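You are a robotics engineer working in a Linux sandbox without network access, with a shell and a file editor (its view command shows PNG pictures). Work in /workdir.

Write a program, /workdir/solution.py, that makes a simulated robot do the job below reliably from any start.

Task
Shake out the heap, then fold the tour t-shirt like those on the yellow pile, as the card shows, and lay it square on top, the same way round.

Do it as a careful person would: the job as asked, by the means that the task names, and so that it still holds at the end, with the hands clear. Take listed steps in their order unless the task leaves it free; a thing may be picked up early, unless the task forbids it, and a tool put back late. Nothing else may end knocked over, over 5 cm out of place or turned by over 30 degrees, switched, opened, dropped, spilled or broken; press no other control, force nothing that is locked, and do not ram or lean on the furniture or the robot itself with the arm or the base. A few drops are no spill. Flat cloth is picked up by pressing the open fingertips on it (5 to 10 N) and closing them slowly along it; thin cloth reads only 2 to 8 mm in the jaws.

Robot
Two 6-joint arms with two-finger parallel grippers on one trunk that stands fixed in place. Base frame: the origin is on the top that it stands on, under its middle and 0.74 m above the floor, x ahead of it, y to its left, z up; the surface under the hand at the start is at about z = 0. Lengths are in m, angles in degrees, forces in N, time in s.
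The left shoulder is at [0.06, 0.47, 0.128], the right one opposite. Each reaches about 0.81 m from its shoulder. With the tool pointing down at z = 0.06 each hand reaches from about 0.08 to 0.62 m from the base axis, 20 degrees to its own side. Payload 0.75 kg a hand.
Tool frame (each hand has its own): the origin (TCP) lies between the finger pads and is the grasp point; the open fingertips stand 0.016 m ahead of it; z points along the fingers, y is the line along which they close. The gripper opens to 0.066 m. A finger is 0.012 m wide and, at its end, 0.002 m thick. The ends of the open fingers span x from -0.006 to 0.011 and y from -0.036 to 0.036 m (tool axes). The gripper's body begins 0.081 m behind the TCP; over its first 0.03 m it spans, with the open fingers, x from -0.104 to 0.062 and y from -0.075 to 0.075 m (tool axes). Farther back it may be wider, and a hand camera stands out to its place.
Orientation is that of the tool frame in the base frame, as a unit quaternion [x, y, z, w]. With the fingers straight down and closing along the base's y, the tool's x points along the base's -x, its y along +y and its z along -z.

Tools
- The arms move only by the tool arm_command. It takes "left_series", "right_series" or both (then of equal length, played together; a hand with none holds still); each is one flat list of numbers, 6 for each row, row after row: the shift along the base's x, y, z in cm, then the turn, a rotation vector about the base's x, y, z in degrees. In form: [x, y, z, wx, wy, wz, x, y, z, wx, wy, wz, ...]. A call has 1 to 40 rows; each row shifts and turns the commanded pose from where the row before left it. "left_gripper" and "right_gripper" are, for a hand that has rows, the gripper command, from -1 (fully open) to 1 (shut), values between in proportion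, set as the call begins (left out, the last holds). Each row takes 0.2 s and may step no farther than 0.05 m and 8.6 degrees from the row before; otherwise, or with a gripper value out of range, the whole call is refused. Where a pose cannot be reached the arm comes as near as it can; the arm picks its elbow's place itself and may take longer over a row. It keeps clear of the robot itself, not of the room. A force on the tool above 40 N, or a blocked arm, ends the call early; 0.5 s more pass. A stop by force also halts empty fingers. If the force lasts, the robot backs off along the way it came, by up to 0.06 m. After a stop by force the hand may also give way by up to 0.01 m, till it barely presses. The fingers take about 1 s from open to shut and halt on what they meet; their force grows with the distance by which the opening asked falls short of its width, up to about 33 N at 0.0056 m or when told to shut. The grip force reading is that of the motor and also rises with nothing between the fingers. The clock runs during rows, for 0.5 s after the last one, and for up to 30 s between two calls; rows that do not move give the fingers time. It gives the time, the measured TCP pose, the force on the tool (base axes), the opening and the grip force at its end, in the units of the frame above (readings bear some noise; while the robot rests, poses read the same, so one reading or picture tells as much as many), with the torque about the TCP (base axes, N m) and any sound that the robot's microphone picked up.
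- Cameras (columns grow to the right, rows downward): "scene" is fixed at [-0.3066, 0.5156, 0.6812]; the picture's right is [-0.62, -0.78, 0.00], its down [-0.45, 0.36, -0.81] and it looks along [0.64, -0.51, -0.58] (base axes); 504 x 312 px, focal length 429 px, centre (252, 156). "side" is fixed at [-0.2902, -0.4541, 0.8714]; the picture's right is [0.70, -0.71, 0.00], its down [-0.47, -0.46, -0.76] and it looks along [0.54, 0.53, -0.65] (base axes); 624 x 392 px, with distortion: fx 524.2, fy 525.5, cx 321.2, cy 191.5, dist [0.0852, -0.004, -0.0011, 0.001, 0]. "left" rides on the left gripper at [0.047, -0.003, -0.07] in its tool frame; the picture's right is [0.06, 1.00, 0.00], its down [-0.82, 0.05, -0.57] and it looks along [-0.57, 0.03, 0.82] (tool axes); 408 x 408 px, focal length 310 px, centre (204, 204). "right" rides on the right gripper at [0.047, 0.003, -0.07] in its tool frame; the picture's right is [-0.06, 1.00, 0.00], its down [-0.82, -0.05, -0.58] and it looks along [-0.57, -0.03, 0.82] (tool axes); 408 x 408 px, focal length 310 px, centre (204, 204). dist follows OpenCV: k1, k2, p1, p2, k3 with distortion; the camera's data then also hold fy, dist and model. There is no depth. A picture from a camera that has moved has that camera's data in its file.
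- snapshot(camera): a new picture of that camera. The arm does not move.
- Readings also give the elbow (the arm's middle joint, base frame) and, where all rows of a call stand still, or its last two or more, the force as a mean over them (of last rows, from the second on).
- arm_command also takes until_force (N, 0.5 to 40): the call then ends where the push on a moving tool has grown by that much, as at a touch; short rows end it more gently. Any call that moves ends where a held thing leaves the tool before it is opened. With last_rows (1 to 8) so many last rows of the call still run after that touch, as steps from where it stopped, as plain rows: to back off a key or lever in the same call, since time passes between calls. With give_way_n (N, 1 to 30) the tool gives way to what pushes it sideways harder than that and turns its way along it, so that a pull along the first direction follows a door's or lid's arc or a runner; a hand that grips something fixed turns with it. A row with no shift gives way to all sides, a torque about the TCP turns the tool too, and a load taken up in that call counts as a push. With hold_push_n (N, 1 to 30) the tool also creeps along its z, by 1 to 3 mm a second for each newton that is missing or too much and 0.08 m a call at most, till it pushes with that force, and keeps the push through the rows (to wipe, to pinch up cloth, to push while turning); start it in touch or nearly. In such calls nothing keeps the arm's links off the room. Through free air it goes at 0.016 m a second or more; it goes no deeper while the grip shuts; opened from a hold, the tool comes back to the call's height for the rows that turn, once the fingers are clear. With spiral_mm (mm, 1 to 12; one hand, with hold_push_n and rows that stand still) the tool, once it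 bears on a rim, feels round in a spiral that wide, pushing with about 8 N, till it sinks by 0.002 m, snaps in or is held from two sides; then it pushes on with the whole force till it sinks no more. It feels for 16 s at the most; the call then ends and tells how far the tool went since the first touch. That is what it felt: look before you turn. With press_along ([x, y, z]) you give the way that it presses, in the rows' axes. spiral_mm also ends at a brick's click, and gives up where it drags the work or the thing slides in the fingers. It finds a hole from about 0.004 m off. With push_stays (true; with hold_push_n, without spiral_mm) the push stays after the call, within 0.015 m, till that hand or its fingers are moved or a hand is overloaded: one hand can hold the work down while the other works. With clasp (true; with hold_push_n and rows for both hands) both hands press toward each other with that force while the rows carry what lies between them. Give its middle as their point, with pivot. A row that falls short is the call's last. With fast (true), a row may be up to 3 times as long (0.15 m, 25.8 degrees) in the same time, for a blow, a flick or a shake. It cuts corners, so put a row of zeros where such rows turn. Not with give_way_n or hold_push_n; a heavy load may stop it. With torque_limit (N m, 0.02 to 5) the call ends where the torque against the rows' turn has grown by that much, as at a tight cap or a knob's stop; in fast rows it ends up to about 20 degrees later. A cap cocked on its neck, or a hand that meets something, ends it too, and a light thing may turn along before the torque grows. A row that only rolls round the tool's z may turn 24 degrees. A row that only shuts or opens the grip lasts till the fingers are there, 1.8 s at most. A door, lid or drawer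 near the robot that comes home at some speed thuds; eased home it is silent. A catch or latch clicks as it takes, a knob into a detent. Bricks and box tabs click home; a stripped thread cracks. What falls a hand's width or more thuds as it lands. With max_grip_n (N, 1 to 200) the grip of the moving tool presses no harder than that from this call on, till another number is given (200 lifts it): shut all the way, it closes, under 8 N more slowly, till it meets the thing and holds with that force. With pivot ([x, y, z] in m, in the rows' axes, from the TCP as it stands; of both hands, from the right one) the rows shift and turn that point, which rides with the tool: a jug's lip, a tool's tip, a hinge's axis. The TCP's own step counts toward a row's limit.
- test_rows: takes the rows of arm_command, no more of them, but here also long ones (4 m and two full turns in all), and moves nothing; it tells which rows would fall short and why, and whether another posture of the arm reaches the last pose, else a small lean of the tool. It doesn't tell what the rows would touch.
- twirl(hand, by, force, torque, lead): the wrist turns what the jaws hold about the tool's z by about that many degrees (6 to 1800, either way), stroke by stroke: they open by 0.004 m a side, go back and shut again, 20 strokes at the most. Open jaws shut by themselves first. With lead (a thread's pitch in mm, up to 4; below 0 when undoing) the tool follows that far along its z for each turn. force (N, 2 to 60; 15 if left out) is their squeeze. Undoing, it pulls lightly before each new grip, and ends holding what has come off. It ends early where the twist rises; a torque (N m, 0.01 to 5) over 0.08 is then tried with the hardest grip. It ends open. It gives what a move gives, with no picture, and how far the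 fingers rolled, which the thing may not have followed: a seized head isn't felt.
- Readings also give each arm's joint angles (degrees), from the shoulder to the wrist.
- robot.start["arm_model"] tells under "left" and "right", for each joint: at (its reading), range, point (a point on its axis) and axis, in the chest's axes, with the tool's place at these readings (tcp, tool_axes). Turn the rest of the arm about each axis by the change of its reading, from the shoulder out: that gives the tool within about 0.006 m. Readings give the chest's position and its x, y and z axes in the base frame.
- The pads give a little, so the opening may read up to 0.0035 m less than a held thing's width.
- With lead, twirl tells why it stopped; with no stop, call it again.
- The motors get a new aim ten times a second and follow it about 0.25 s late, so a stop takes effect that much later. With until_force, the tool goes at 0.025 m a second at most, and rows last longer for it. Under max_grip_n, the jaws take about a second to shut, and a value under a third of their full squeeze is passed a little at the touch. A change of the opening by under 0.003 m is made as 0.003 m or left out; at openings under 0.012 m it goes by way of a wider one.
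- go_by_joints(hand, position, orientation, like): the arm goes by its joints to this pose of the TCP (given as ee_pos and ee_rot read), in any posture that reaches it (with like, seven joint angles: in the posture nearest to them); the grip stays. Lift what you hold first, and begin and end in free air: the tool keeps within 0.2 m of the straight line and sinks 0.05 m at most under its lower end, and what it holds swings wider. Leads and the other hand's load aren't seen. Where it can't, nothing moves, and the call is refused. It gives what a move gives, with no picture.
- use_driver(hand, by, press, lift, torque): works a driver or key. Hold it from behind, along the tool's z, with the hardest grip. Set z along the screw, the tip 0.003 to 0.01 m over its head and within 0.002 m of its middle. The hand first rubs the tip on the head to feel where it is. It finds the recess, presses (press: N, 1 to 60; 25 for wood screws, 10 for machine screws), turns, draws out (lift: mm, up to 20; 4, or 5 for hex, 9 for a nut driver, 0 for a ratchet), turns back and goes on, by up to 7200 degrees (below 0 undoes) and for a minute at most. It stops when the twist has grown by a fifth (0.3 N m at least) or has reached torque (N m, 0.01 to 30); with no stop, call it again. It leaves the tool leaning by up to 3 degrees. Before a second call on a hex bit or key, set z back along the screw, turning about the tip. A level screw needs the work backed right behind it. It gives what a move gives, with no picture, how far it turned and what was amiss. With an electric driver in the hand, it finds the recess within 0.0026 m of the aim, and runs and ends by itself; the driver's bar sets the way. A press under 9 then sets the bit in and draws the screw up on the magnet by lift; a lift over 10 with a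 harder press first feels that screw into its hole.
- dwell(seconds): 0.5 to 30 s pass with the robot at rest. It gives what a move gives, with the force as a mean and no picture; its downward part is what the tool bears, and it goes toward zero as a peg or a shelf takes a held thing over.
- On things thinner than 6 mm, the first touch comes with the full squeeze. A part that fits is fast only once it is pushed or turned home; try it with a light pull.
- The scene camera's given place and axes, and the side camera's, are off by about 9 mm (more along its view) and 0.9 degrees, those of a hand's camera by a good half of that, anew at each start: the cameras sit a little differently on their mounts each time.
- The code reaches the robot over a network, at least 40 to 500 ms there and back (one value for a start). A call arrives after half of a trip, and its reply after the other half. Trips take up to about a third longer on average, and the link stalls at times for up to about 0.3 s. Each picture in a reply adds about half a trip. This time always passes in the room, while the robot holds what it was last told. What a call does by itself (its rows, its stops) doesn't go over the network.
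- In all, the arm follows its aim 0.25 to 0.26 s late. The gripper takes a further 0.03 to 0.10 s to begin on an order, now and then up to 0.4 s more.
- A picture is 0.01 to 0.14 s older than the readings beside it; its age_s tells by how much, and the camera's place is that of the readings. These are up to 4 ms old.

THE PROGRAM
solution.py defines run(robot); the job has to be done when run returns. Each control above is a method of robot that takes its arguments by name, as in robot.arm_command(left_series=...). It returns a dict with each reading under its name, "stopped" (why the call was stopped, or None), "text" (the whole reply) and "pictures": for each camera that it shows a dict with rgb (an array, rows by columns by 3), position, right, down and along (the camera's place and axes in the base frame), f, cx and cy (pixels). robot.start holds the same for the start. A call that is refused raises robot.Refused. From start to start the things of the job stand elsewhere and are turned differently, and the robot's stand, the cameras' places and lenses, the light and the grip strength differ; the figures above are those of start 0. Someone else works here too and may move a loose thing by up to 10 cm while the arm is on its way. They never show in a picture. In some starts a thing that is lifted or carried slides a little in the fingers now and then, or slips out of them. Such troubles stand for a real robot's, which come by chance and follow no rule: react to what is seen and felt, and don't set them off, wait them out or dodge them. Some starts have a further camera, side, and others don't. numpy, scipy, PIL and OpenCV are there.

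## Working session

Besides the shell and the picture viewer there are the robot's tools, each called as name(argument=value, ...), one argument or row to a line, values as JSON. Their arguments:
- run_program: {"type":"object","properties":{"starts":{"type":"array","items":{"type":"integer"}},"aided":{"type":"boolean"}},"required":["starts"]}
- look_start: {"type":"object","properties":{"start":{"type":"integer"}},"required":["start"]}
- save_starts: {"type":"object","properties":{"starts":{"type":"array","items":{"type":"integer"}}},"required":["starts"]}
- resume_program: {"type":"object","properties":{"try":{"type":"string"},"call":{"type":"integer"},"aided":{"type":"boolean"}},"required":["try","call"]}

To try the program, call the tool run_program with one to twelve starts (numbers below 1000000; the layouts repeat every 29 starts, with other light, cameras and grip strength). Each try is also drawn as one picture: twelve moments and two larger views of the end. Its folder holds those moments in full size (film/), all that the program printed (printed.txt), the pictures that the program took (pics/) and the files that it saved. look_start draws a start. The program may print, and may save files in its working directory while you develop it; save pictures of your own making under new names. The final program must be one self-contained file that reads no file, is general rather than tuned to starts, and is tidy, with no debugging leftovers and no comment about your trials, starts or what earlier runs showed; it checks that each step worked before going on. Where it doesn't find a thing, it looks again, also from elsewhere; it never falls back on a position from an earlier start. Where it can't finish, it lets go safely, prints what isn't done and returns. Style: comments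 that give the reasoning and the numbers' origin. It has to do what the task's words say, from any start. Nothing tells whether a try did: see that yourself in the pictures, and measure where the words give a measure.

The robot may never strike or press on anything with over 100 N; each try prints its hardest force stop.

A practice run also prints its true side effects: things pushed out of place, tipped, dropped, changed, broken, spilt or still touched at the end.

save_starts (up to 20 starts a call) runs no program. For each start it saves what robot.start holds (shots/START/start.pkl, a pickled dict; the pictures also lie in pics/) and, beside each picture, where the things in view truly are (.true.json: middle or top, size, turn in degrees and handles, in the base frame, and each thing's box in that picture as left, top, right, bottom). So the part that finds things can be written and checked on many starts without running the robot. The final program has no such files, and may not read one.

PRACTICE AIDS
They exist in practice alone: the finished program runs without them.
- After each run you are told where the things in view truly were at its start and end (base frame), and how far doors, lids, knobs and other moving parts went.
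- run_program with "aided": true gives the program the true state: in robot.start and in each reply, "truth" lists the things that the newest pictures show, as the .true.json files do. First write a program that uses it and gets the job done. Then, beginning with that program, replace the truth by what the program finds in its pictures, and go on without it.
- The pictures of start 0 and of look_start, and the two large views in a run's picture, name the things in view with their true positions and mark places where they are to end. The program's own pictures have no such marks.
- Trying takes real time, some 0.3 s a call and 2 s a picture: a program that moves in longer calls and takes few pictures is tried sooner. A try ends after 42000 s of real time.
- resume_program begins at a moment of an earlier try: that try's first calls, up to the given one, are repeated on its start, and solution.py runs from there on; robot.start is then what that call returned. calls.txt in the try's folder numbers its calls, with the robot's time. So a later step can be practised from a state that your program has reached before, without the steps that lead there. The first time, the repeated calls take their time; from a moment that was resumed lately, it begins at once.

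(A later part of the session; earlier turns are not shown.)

View /workdir/view/a.jpg

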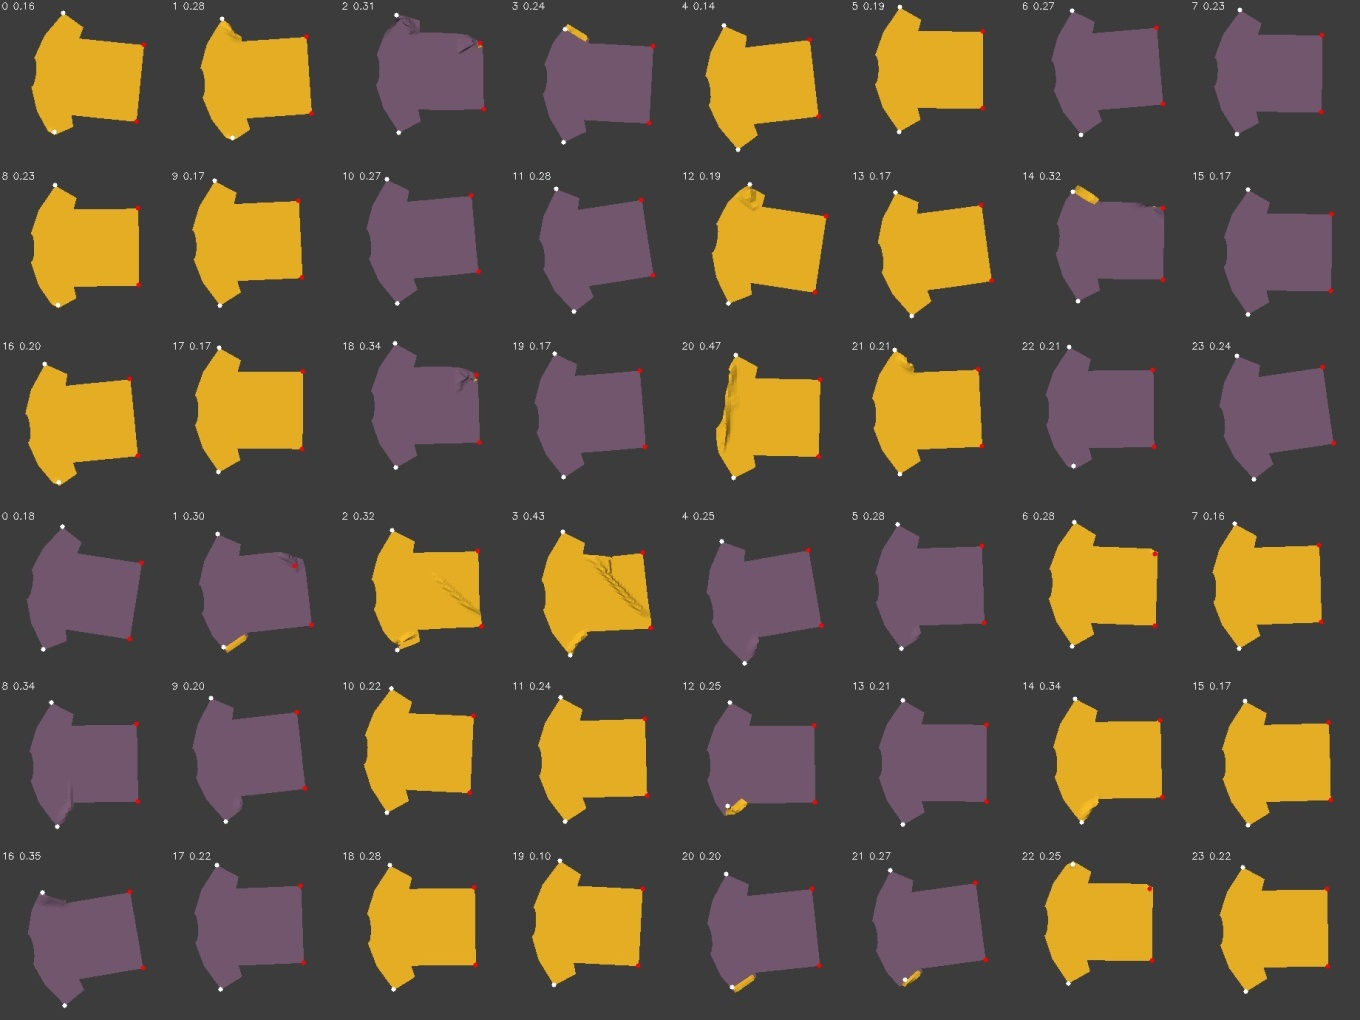

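```bash
cd /workdir; ls; ls src dev runs; wc -l src/*.py dev/*.py
```

```text
dev
old
pics
runs
shots
solution.py
src
start0
view
dev:
ba0.py
ba1.py
build.py
cal_run.py
card.py
cloth.py
cmp.py
col.py
cov.py
crop.py
dims.py
dur.py
e1.py
ex.py
fake.py
goA.py
goS.py
hang.py
jit.py
kin.py
lay.py
lib.py
logged.py
m.py
many.py
mont.py
o1.py
pick.py
pile0.py
pile1.py
q.py
rl.py
runA.py
sheet.py
st.py
surv.py
sv.py
t1.py
tips.py
top.py
tops.py
tryA.py
zoom.py

runs:
003_start22
004_start3
005_start3
006_start0
006_start1
006_start11
006_start12
006_start14
006_start18
006_start21
006_start23
006_start28
006_start5
006_start8
006_start9
007_start0
007_start1
007_start11
007_start18
007_start2
007_start21
007_start28
007_start3
007_start4
007_start5
007_start6
007_start8

src:
10_kin.py
20_cam.py
30_arms.py
40_see.py
50_table.py
60_hands.py
70_job.py
   144 src/10_kin.py
   242 src/20_cam.py
   188 src/30_arms.py
   190 src/40_see.py
    75 src/50_table.py
    81 src/60_hands.py
    59 src/70_job.py
    61 dev/ba0.py
    27 dev/ba1.py
     6 dev/build.py
    47 dev/cal_run.py
    31 dev/card.py
   220 dev/cloth.py
    13 dev/cmp.py
    13 dev/col.py
    32 dev/cov.py
     7 dev/crop.py
    12 dev/dims.py
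     7 dev/dur.py
    23 dev/e1.py
    49 dev/ex.py
   167 dev/fake.py
    18 dev/goA.py
    13 dev/goS.py
    11 dev/hang.py
   202 dev/jit.py
    30 dev/kin.py
    23 dev/lay.py
     8 dev/lib.py
    28 dev/logged.py
    13 dev/m.py
    21 dev/many.py
    19 dev/mont.py
    32 dev/o1.py
     7 dev/pick.py
    23 dev/pile0.py
     9 dev/pile1.py
    10 dev/q.py
    13 dev/rl.py
   167 dev/runA.py
     8 dev/sheet.py
     8 dev/st.py
    13 dev/surv.py
    11 dev/sv.py
     8 dev/t1.py
    27 dev/tips.py
    20 dev/top.py
    19 dev/tops.py
    13 dev/tryA.py
     9 dev/zoom.py
  2477 total
```

```bash
cd /workdir; cat src/10_kin.py src/20_cam.py src/30_arms.py
```

```text
import itertools

import cv2
import numpy as np
from scipy.spatial import cKDTree
from scipy.spatial.transform import Rotation

HANDS = ("left", "right")
OTHER = {"left": "right", "right": "left"}
UP = np.array([0.0, 0.0, 1.0])


class Trouble(Exception):
    """A step did not have the effect that it should have had."""


# ---------------------------------------------------------------- geometry

def rx(deg):
    c, s = np.cos(np.radians(deg)), np.sin(np.radians(deg))
    return np.array([[1, 0, 0], [0, c, -s], [0, s, c]])


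def ry(deg):
    c, s = np.cos(np.radians(deg)), np.sin(np.radians(deg))
    return np.array([[c, 0, s], [0, 1, 0], [-s, 0, c]])


def rz(deg):
    c, s = np.cos(np.radians(deg)), np.sin(np.radians(deg))
    return np.array([[c, -s, 0], [s, c, 0], [0, 0, 1]])


def turn(vector):
    """Rotation matrix of a rotation vector in degrees."""
    return cv2.Rodrigues(np.radians(np.asarray(vector, float)))[0]


def turn_vector(matrix):
    return Rotation.from_matrix(matrix).as_rotvec(degrees=True)


def unit(v):
    v = np.asarray(v, float)
    return v / np.maximum(np.linalg.norm(v, axis=-1, keepdims=True), 1e-12)


def length(v):
    return np.linalg.norm(v, axis=-1)


def heading(v):
    return np.degrees(np.arctan2(v[1], v[0]))


def toward(deg):
    return rz(deg)[:2, 0]


def wrap(deg):
    return (deg + 180) % 360 - 180


def at(xy, z):
    return np.array([xy[0], xy[1], z], float)


# -------------------------------------------------------------- kinematics
# Link lengths, the upper arm's crank angle and the joint ranges are those of
# robot.start["arm_model"], less its third joint, which is locked.

SHOULDER = {"left": np.array([0.06, 0.47, 0.128]), "right": np.array([0.06, -0.47, 0.128])}
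UPPER_ARM, FOREARM, HAND, CRANK = 0.3059, 0.300, 0.1997, 11.25
JOINT_LOW = np.array([-175.0, -104, 2, -175, -105, -175])
JOINT_HIGH = np.array([175.0, 70, 178, 175, 126, 175])
FLANGE = np.array([[0.0, 0, 1], [0, 1, 0], [-1, 0, 0]])
TIP = 0.016          # the fingertips stand this far ahead of the TCP
FULL_OPENING = 0.066


def links(hand, q):
    """Elbow, wrist, TCP and tool axes at the joint angles q (right-handed on both arms)."""
    fore = rz(q[0]) @ ry(q[1] + q[2] - 90)
    elbow = SHOULDER[hand] + rz(q[0]) @ ry(q[1] + CRANK)[:, 2] * UPPER_ARM
    wrist = elbow + fore[:, 0] * FOREARM
    axes = fore @ rx(q[3]) @ ry(q[4]) @ rx(q[5]) @ FLANGE
    return elbow, wrist, wrist + axes[:, 2] * HAND, axes


def joints(hand, pos, axes):
    """Joint angles for a pose, elbow up and wrist bent forward; beyond reach, the arm is straight."""
    w = pos - axes[:, 2] * HAND - SHOULDER[hand]
    d = np.clip(length(w), 0.05, UPPER_ARM + FOREARM - 1e-6)
    raised = np.arccos((UPPER_ARM**2 + d * d - FOREARM**2) / (2 * UPPER_ARM * d))
    shoulder = np.degrees(np.arctan2(length(w[:2]), w[2]) - raised) - CRANK
    elbow = np.degrees(np.arccos((d * d - UPPER_ARM**2 - FOREARM**2) / (2 * UPPER_ARM * FOREARM))) + CRANK
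    m = (rz(heading(w)) @ ry(shoulder + elbow - 90)).T @ axes @ FLANGE.T
    wrist = [np.arctan2(m[1, 0], -m[2, 0]), np.arccos(np.clip(m[0, 0], -1, 1)), np.arctan2(m[0, 1], m[0, 2])]
    return np.array([heading(w), shoulder, elbow, *np.degrees(wrist)])


# A pose is [x, y, z, out, side, roll]: the TCP, how far the fingers lean from straight down
# (away from the shoulder, and to the left of that) and their roll; at roll 0 they close across
# the arm's own upright plane. Straight lines between such poses never wind the wrist up.

DOWN = ry(90) @ FLANGE
WRIST_REACH = UPPER_ARM + FOREARM - 0.018     # a quite straight elbow follows badly


def place(point, out=0.0, side=0.0, roll=0.0):
    return np.r_[point, out, side, roll].astype(float)


def bearing(hand, point):
    return heading(np.asarray(point)[:2] - SHOULDER[hand][:2])


def axes_of(hand, pose):
    return rz(bearing(hand, pose)) @ turn((pose[4], -pose[3], 0)) @ DOWN @ rz(pose[5])


def pose_of(hand, pos, axes):
    local = rz(-bearing(hand, pos)) @ axes
    lean = unit(np.cross(-UP, local[:, 2])) * np.degrees(np.arccos(np.clip(-local[2, 2], -1, 1)))
    return place(pos, -lean[1], lean[0], heading((DOWN.T @ turn(-lean) @ local)[:, 0]))


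def beyond(hand, pose):
    """How far a pose is out of reach in metres, a degree past a joint's range counting 1 mm."""
    axes = axes_of(hand, pose)
    q = joints(hand, pose[:3], axes)
    past = np.maximum(JOINT_LOW + 3 - q, q - JOINT_HIGH + 3).max()
    return max(length(pose[:3] - axes[:, 2] * HAND - SHOULDER[hand]) - WRIST_REACH, past / 1000, 0)


def eased(hand, pose):
    """The pose, leaning as much farther out as its place calls for, or else drawn in."""
    pose = np.array(pose, float)
    outward = pose[:3] - SHOULDER[hand]
    straight = np.degrees(np.arctan2(length(outward[:2]), -outward[2]))
    while beyond(hand, pose) > 0 and pose[3] < straight - 15:    # short of the wrist's singularity
        pose[3] += 1
    pose[:2] -= unit(outward[:2]) * beyond(hand, pose)
    return pose
# ----------------------------------------------------------------- cameras

# The hand cameras' nominal place and axes (right, down, along) in the tool frame.
MOUNT = {hand: (np.array([0.047, -0.003 * s, -0.070]), rz(-3.46 * s) @ ry(-35.07) @ rz(90))
         for hand, s in (("left", 1), ("right", -1))}

# Maps of the table top: rows run toward -x, columns toward -y, over all that the hands reach.
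CELL = 0.002
MAP_CORNER = np.array([0.76, 0.70])
MAP_SHAPE = (440, 640)


def map_xy(cells):
    """Table coordinates of map cells given as (column, row)."""
    return MAP_CORNER - CELL * np.asarray(cells, float)[..., ::-1]


def map_cell(xy):
    return ((MAP_CORNER - np.asarray(xy, float)[..., :2]) / CELL)[..., ::-1]


class Picture:
    """A picture without lens distortion, with the pose of its camera as given and as corrected."""

    def __init__(self, name, data, opening=FULL_OPENING):
        self.name, self.opening = name, opening
        # Pixel centres lie at whole numbers here, so the given centre moves by half a pixel.
        self.lens = np.array([[data["f"], 0, data["cx"] - 0.5],
                              [0, data.get("fy", data["f"]), data["cy"] - 0.5], [0, 0, 1]])
        self.rgb = np.ascontiguousarray(data["rgb"], dtype=np.uint8)
        if data.get("dist") is not None:
            self.rgb = cv2.undistort(self.rgb, self.lens, np.asarray(data["dist"], float))
        u, _, vt = np.linalg.svd(np.column_stack([data["right"], data["down"], data["along"]]))
        self.given = np.asarray(data["position"], float), u @ vt
        self.pos, self.axes = self.given

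    def project(self, points):
        p = (np.asarray(points) - self.pos) @ self.axes @ self.lens.T
        return p[..., :2] / np.maximum(p[..., 2:], 1e-4)

    def rays(self, pixels):
        p = (np.asarray(pixels, float) - self.lens[:2, 2]) / np.diag(self.lens)[:2]
        return p @ self.axes[:, :2].T + self.axes[:, 2]

    def on_plane(self, pixels, point=(0, 0, 0), normal=UP):
        d = self.rays(pixels)
        return self.pos + d * ((point - self.pos) @ normal / (d @ normal))[..., None]

    def onto(self, image, origin, column_step, row_step, shape):
        """The image as it falls on a plane in the room; nothing from behind the camera."""
        h = self.lens @ self.axes.T @ np.column_stack([column_step, row_step, origin - self.pos])
        out = cv2.warpPerspective(image, h, shape[::-1], flags=cv2.INTER_LINEAR | cv2.WARP_INVERSE_MAP)
        out[h[2, 0] * np.arange(shape[1]) + h[2, 1] * np.arange(shape[0])[:, None] + h[2, 2] < 0.02] = 0
        return out

    def on_map(self, image, z=0.0):
        return self.onto(image, at(MAP_CORNER, z), (0, -CELL, 0), (-CELL, 0, 0), MAP_SHAPE)


def blur(image, sigma):
    return cv2.GaussianBlur(np.asarray(image, np.float32), (0, 0), sigma)


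def disc(radius):
    return cv2.getStructuringElement(cv2.MORPH_ELLIPSE, (2 * radius + 1, 2 * radius + 1))


def grow(mask, radius):
    return cv2.dilate(mask.astype(np.uint8), disc(radius)) > 0


def shrink(mask, radius):
    return cv2.erode(mask.astype(np.uint8), disc(radius)) > 0


def grain(picture):
    """The wood's grain as a map of even contrast, and where bare wood is seen."""
    top = picture.on_map(picture.rgb).astype(np.float32) + 1
    soft = blur(top, 1)
    saturation = 1 - soft[..., 2] / soft[..., 0]
    # Robot, card and floor are grey; of the rest, the wood is the least saturated large part.
    wood = (saturation > 0.25) & (soft[..., 0] > 50)
    if wood.any():
        wood &= abs(saturation - np.percentile(saturation[wood], 35)) < 0.1
    wood = shrink(wood, 3).astype(np.float32)
    shade = np.log(top[..., 1] + top[..., 2] + top[..., 0]) * wood
    band = (blur(shade, 0.9) / (blur(wood, 0.9) + 1e-3) - blur(shade, 4) / (blur(wood, 4) + 1e-3)) * wood
    return band / np.sqrt(cv2.blur(band * band, (27, 27)) + 1e-5), wood


def grain_matches(first, second, search, most=40, half=24):
    """Table points in two grain maps that show the same patch of wood, search cells apart at most."""
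    shared = cv2.blur(first[1] * second[1], (2 * half, 2 * half))
    edge = half + search
    spots = np.argwhere(shared[edge:-edge:half, edge:-edge:half] > 0.75) * half + edge
    found = []
    for r, c in spots[np.linspace(0, len(spots) - 1, min(most, len(spots))).astype(int)]:
        score = cv2.matchTemplate(second[0][r - edge:r + edge, c - edge:c + edge],
                                  first[0][r - half:r + half, c - half:c + half], cv2.TM_CCOEFF_NORMED)
        i, j = np.unravel_index(score.argmax(), score.shape)
        if score[i, j] > 0.5 and 0 < min(i, j) and max(i, j) < 2 * search:
            peak = [0.5 * (s[0] - s[2]) / (s[0] - 2 * s[1] + s[2] - 1e-9)
                    for s in (score[i, j - 1:j + 2], score[i - 1:i + 2, j])]
            found.append([at(map_xy((c, r)), 0), at(map_xy(np.array([c + j, r + i]) - search + peak), 0)])
    return np.array(found).reshape(-1, 2, 3)


def table_point_slopes(picture, pixels):
    """Table points under pixels, and their change with the camera's shift (m) and turn (degrees)."""
    points = picture.on_plane(pixels)
    arm = points - picture.pos
    moved = np.concatenate([np.broadcast_to(np.eye(3), (len(arm), 3, 3)),
                            np.radians(np.cross(np.eye(3), arm[:, None]))], axis=1)
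    slopes = moved[..., :2] - moved[..., 2:] * (arm[:, None, :2] / arm[:, None, 2:])
    return points[:, :2], slopes.transpose(0, 2, 1)


def fingertip_pixels(pictures):
    """For each open finger, the innermost column and the topmost row of its dark outline."""
    red = np.median([p.rgb[..., 0] for p in pictures], axis=0).astype(np.float32)
    # Open fingers come in from both sides at mid height and leave the middle free.
    level = (np.median(red[100:180, 140:270]) + np.median(red[190:230, np.r_[15:45, 363:393]])) / 2
    parts = cv2.connectedComponents((cv2.resize(red, None, fx=4, fy=4) < level).astype(np.uint8))[1]
    found = []
    for sign, column in ((1, 30), (-1, 378)):
        v, u = (np.array(np.nonzero(parts == parts[4 * 205, 4 * column])) + 0.5) / 4 - 0.5
        found += [sign * np.sort(sign * u)[-20:].mean(), np.sort(v)[:20].mean()]
    return np.array(found)


class Calibration:
    """What is off in the arms' readings and the cameras' mounts, found from the wood's grain.

    All cameras see the same table top, so all their maps of it have to agree. The
    unknowns of an arm are its joints' zeros, a shift of the whole arm and its
    camera's mount; those of a fixed camera are its shift and turn. Their spreads (degrees
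    and metres) follow the tolerances in the robot's description.
    """
    ARM_SPREAD = np.r_[0.4, 0.25, 0.25, 2.5, 1.5, 1.5, [0.0015] * 3, [0.005] * 3, [0.4] * 3]
    FIXED_SPREAD = np.r_[[0.007] * 3, [0.7] * 3]
    PLAY = np.r_[[0.0005] * 3, [0.1] * 3]     # what is left over in any one hand picture

    def __init__(self, names):
        self.errors = {n: np.zeros(len(self.ARM_SPREAD) if n in HANDS else 6) for n in names}

    def true_tool(self, hand, pos, axes, e=None):
        """Where the tool truly is when it reads pos and axes."""
        e = self.errors[hand] if e is None else e
        q = joints(hand, pos, axes)
        true_pos, true_axes = links(hand, q + e[:6])[2:]
        return pos + true_pos - links(hand, q)[2] + e[6:9], true_axes

    def reading_for(self, hand, pos, axes):
        """What the tool has to read in order to be truly at pos and axes."""
        read_pos, read_axes = pos, axes
        for _ in range(2):
            got_pos, got_axes = self.true_tool(hand, read_pos, read_axes)
            read_pos, read_axes = read_pos + pos - got_pos, axes @ got_axes.T @ read_axes
        return read_pos, read_axes

    def mount(self, hand, e=None):
        e = self.errors[hand] if e is None else e
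        return MOUNT[hand][0] + e[9:12], turn(e[12:]) @ MOUNT[hand][1]

    def camera(self, picture, e=None):
        e = self.errors[picture.name] if e is None else e
        pos, axes = picture.given
        if picture.name not in HANDS:
            return pos + e[:3], turn(e[3:]) @ axes
        tool = axes @ MOUNT[picture.name][1].T
        pos, tool = self.true_tool(picture.name, pos - tool @ MOUNT[picture.name][0], tool, e)
        offset, axes = self.mount(picture.name, e)
        return pos + tool @ offset, tool @ axes

    def correct(self, picture):
        picture.pos, picture.axes = self.camera(picture)
        return picture

    def tip_pixels(self, picture, e):
        """What fingertip_pixels should give: the two corners of each finger's 12 mm wide end."""
        offset, axes = self.mount(picture.name, e)
        corners = np.array([[x, y * FULL_OPENING / 2, TIP] for y in (-1, 1) for x in (-0.004, 0.008)])
        p = (corners - offset) @ axes @ picture.lens.T
        return p[[0, 1, 2, 3], [0, 1, 0, 1]] / p[:, 2]

    def fit(self, pictures):
        """Adjust all unknowns to the pictures; returns the number of matches and their median miss."""
        tips = {h: fingertip_pixels([p for p in pictures if p.name == h]) for h in HANDS}
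        play = np.zeros((len(pictures), 6))
        # 6 degrees seen from 0.4 m are 21 cells; once roughly fitted, a short search is safer.
        for search in (22, 6):
            maps = [grain(p) for p in pictures]
            pairs = []
            for i, first in enumerate(pictures):
                for j, second in enumerate(pictures[:i]):
                    m = grain_matches(maps[i], maps[j], search)
                    if len(m) > 2:
                        pairs.append((i, first.project(m[:, 0]), j, second.project(m[:, 1])))
            if not pairs:
                return 0, np.inf
            for tolerance in np.geomspace(search * CELL / 2, 0.001, 5):
                misses = self.improve(pictures, pairs, tips, play, tolerance)
        return len(misses), float(np.median(misses))

    def improve(self, pictures, pairs, tips, play, tolerance):
        """One Gauss-Newton step, in which matches that miss by more than the tolerance count little."""
        names, n = list(self.errors), 6 * len(pictures)
        ends = n + np.cumsum([len(self.errors[k]) for k in names])
        part = {k: slice(end - len(self.errors[k]), end) for k, end in zip(names, ends)}
        spread = np.concatenate([self.PLAY * (1 if p.name in HANDS else 0.01) for p in pictures]
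                                + [self.ARM_SPREAD if k in HANDS else self.FIXED_SPREAD for k in names])
        chain = np.eye(n, len(spread)) * spread    # camera poses by unknowns, in units of their spread
        for i, p in enumerate(pictures):
            pos, axes = self.camera(p)
            moved = [self.camera(p, self.errors[p.name] + d) for d in np.diag(0.1 * spread[part[p.name]])]
            chain[6 * i:6 * i + 6, part[p.name]] = 10 * np.hstack(
                [[m[0] - pos for m in moved], turn_vector([m[1] @ axes.T for m in moved])]).T
        normal, pull, misses = np.zeros((n, n)), np.zeros(n), []
        for i, first, j, second in pairs:
            (a, da), (b, db) = table_point_slopes(pictures[i], first), table_point_slopes(pictures[j], second)
            misses += list(length(a - b))
            weight = 1 / np.hypot(tolerance, length(a - b))
            slopes = (np.concatenate([da, -db], axis=2) * weight[:, None, None]).reshape(-1, 12)
            index = np.r_[6 * i:6 * i + 6, 6 * j:6 * j + 6]
            normal[np.ix_(index, index)] += slopes.T @ slopes
            pull[index] += slopes.T @ ((a - b) * weight[:, None]).ravel()
        state = np.concatenate([play.ravel()] + [self.errors[k] for k in names]) / spread
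        normal, pull = chain.T @ normal @ chain + np.eye(len(state)), chain.T @ pull + state
        for hand in HANDS:
            p, e = next(p for p in pictures if p.name == hand), self.errors[hand]
            now = self.tip_pixels(p, e)
            slopes = 10 * np.array([self.tip_pixels(p, e + d) - now for d in np.diag(0.1 * self.ARM_SPREAD)]).T
            if abs(now - tips[hand]).max() < 60:    # farther off than any mount: not the fingers
                normal[part[hand], part[hand]] += slopes.T @ slopes / 4
                pull[part[hand]] += slopes.T @ (now - tips[hand]) / 4
        state = (state - np.linalg.solve(normal, pull)) * spread
        play[:] = state[:n].reshape(-1, 6)
        self.errors = {k: state[part[k]] for k in names}
        for p, rest in zip(pictures, play):
            pos, axes = self.camera(p)
            p.pos, p.axes = pos + rest[:3], turn(rest[3:]) @ axes
        return misses
# -------------------------------------------------------------------- room

class Room:
    """What the arms have to keep clear of: card, pile, table, the cameras' post and each other."""
    MARGIN = 0.012
    # Balls (x, y, z, radius in tool axes) that fill the gripper's extents as described.
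    GRIPPER = np.array([[0, -0.053, -0.098, 0.022], [0, 0.053, -0.098, 0.022], [0.037, 0, -0.1, 0.025],
                        [-0.078, 0, -0.103, 0.027], [-0.04, 0, -0.108, 0.03], [0, 0, -0.115, 0.037],
                        [0, 0, -0.16, 0.037], [0, -0.035, -0.045, 0.016], [0, 0.035, -0.045, 0.016]])
    POST, POST_FOOT, ARM_FOOT = 0.025, 0.05, 0.095      # radii
    # Small steps of a pose that count alike: leaning is preferred to leaving the place.
    STEPS = np.diag([0.0005, 0.0005, 0, 1, 1, 0])[[0, 1, 3, 4]]

    def __init__(self, solid=((9.0, 9.0, 0.0),)):
        self.solid = cKDTree(solid)

    def balls(self, hand, pose):
        axes = axes_of(hand, pose)
        elbow, wrist = links(hand, joints(hand, pose[:3], axes))[:2]
        return (np.vstack([pose[:3] + self.GRIPPER[:, :3] @ axes.T, np.linspace(wrist, elbow, 10)]),
                np.r_[self.GRIPPER[:, 3], np.full(10, 0.035)])

    def gap(self, poses):
        """The least clearance of one or both arms; the fingertips themselves may touch."""
        balls = {h: self.balls(h, p) for h, p in poses.items()}
        gaps = []
        for hand, (points, radii) in balls.items():
            post = length(points[:, :2]) - np.where(points[:, 2] < 0.08, self.POST_FOOT, self.POST)
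            foot = np.where(points[:, 2] < 0.19, length(points[:, :2] - SHOULDER[hand][:2]) - self.ARM_FOOT, 1)
            gaps.append((np.min([post, foot, points[:, 2], self.solid.query(points)[0]], axis=0) - radii).min())
        return min(*gaps, self.between(*balls.values()))

    @staticmethod
    def between(first, second=None):
        return (length(first[0][:, None] - second[0]) - first[1][:, None] - second[1]).min() if second else np.inf

    def cleared(self, poses, movable):
        """The poses, with those of the movable hands leaned and shifted till they are in reach and clear."""
        poses = {h: eased(h, p) if h in movable else p for h, p in poses.items()}
        for _ in range(12):
            gap = self.gap(poses)
            if gap > self.MARGIN - 0.002:
                break
            gains = np.array([[self.gap({**poses, h: eased(h, poses[h] + s)}) - gap for s in self.STEPS]
                              for h in movable])
            if not gains.any():
                break
            steps = gains * min((self.MARGIN - gap) / (gains**2).sum(), 8 / abs(gains).max())
            poses.update({h: eased(h, poses[h] + s @ self.STEPS) for h, s in zip(movable, steps)})
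        return poses


# -------------------------------------------------------------------- arms

ROW = 0.2                           # seconds
PLAIN_ROW, FAST_ROW = (0.049, 8.4), (0.147, 25.0)     # a little under the limits of a row
BRISK, CALM, GENTLE = 0.45, 0.24, 0.12    # speeds in m/s


class Arms:
    """Both arms, with the poses that they were last sent to, all in true (calibrated) terms."""

    def __init__(self, robot):
        self.robot, self.reply = robot, robot.start
        self.calibration = Calibration(set(robot.start["pictures"]) | set(HANDS))
        self.room = Room()
        self.opening = {h: robot.start[h + "_width"] for h in HANDS}
        self.aim, self.pose = {}, {}
        self.take_readings()

    def take_readings(self):
        """After a stop the robot aims at where its hands are, and so must the next rows."""
        self.aim = {h: (np.array(self.reply[h + "_ee_pos"], float),
                        Rotation.from_quat(self.reply[h + "_ee_rot"]).as_matrix()) for h in HANDS}
        self.update_poses()

    def update_poses(self):
        self.pose = {h: pose_of(h, *self.calibration.true_tool(h, *self.aim[h])) for h in HANDS}

    def width(self, hand):
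        return self.reply[hand + "_width"]

    def holds(self, hand):
        """Empty shut jaws read 0, and cloth in them 2 mm or more."""
        return self.opening[hand] == 0 and self.width(hand) > 0.0007

    def move(self):
        return Move(self)

    def play(self, paths, openings):
        """Run one row for each pose of the paths; returns why the robot stopped, if it did."""
        moving = [h for h in HANDS if h in openings or np.ptp(paths[h], axis=0).any()]
        aims = {h: [self.aim[h]] + [self.calibration.reading_for(h, p[:3], axes_of(h, p)) for p in paths[h][1:]]
                for h in moving or HANDS}
        rows = np.array([[np.r_[b[0] - a[0], turn_vector(b[1] @ a[1].T)] for a, b in zip(aim, aim[1:])]
                         for aim in aims.values()])
        steps = np.stack([length(rows[..., :3]), length(rows[..., 3:])], axis=-1).max(axis=0)
        options = {"fast": True} if (steps > PLAIN_ROW).any() else {}
        parts = np.maximum(np.ceil((steps / FAST_ROW).max(axis=1)), 1).astype(int)
        rows = np.repeat(rows / parts[:, None], parts, axis=1) * [100, 100, 100, 1, 1, 1]
        options.update({h + "_gripper": 1 - 2 * w / FULL_OPENING for h, w in openings.items()})
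        self.opening.update(openings)
        text = ""
        for first in range(0, rows.shape[1], 40):
            series = {h + "_series": r[first:first + 40].ravel().round(4).tolist() for h, r in zip(aims, rows)}
            self.reply = self.robot.arm_command(**series, **options)
            text += self.reply["text"]
            if self.reply["stopped"]:
                self.take_readings()
                return self.reply["stopped"]
        for hand in aims:
            self.aim[hand], self.pose[hand] = aims[hand][-1], paths[hand][-1]
            if hand + " hand out of reach" in text:
                self.anchor(hand)
        return None

    def anchor(self, hand):
        """A row that falls short shifts all that follow it; a move by joints sets the aim right again."""
        pos, axes = self.aim[hand]
        try:
            self.reply = self.robot.go_by_joints(
                hand=hand, position=pos.tolist(), orientation=Rotation.from_matrix(axes).as_quat().tolist(),
                like=list(self.reply[hand + "_joint angles"]))
        except self.robot.Refused:
            self.take_readings()


class Move:
    """Legs of a movement of both hands, gathered so that they run without a halt between them."""

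    def __init__(self, arms):
        self.arms = arms
        self.paths = {h: [arms.pose[h]] for h in HANDS}
        self.last = dict(arms.pose)

    def to(self, goals, speed=BRISK, rows=None):
        """A straight leg to a pose, or to a point with the fingers as they are, for each hand named."""
        room, named = self.arms.room, list(goals)
        self.last.update({h: np.r_[g, self.last[h][len(g):]] for h, g in goals.items()})
        first = {h: path[-1] for h, path in self.paths.items()}
        final = room.cleared({**first, **{h: self.last[h] for h in named}}, named)
        steps = {h: final[h] - first[h] for h in HANDS}
        if rows is None:
            rows = max(int(np.ceil(max(length(s[:3]) / (speed * ROW), length(s[3:]) / 21, 0.1)))
                       for s in steps.values())
        for k in range(1, rows + 1):
            poses = room.cleared({h: first[h] + steps[h] * k / rows for h in HANDS}, named)
            for hand in HANDS:
                self.paths[hand].append(poses[hand])
        return self

    def by(self, shift, hands=HANDS, speed=BRISK, rows=None):
        return self.to({h: self.last[h][:3] + shift for h in hands}, speed, rows)

    def wait(self, seconds):
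        for path in self.paths.values():
            path += [path[-1]] * round(seconds / ROW)
        return self

    def run(self, openings=None):
        return self.arms.play(self.paths, openings or {})


def fingertips(axes, opening):
    """The corners of both fingers' ends, from the TCP."""
    return np.array([[x, y * opening / 2, TIP] for x in (-0.004, 0.008) for y in (-1, 1)]) @ axes.T


def touching(hand, xy, axes, opening):
    """The pose with the middle between the fingertips over xy and the lowest of them on the table."""
    tips = fingertips(axes, opening)
    return pose_of(hand, at(xy - tips.mean(axis=0)[:2], -tips[:, 2].min()), axes)


def raised(poses, height):
    return {h: p + [0, 0, height, 0, 0, 0] for h, p in poses.items()}


def viewing(hand, point, target, roll):
    """The pose at point, near the roll given, that shows the target just clear of the fingertips."""
    offset, camera = MOUNT[hand]
    axes = axes_of(hand, place(point, roll=roll))
    for _ in range(3):
        sight = unit(target - point - axes @ offset)
        axes = turn(np.degrees(np.cross(axes @ camera @ unit((0, -0.2, 1)), sight))) @ axes
    pose = pose_of(hand, point, axes)
    pose[5] = roll
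    return pose
```

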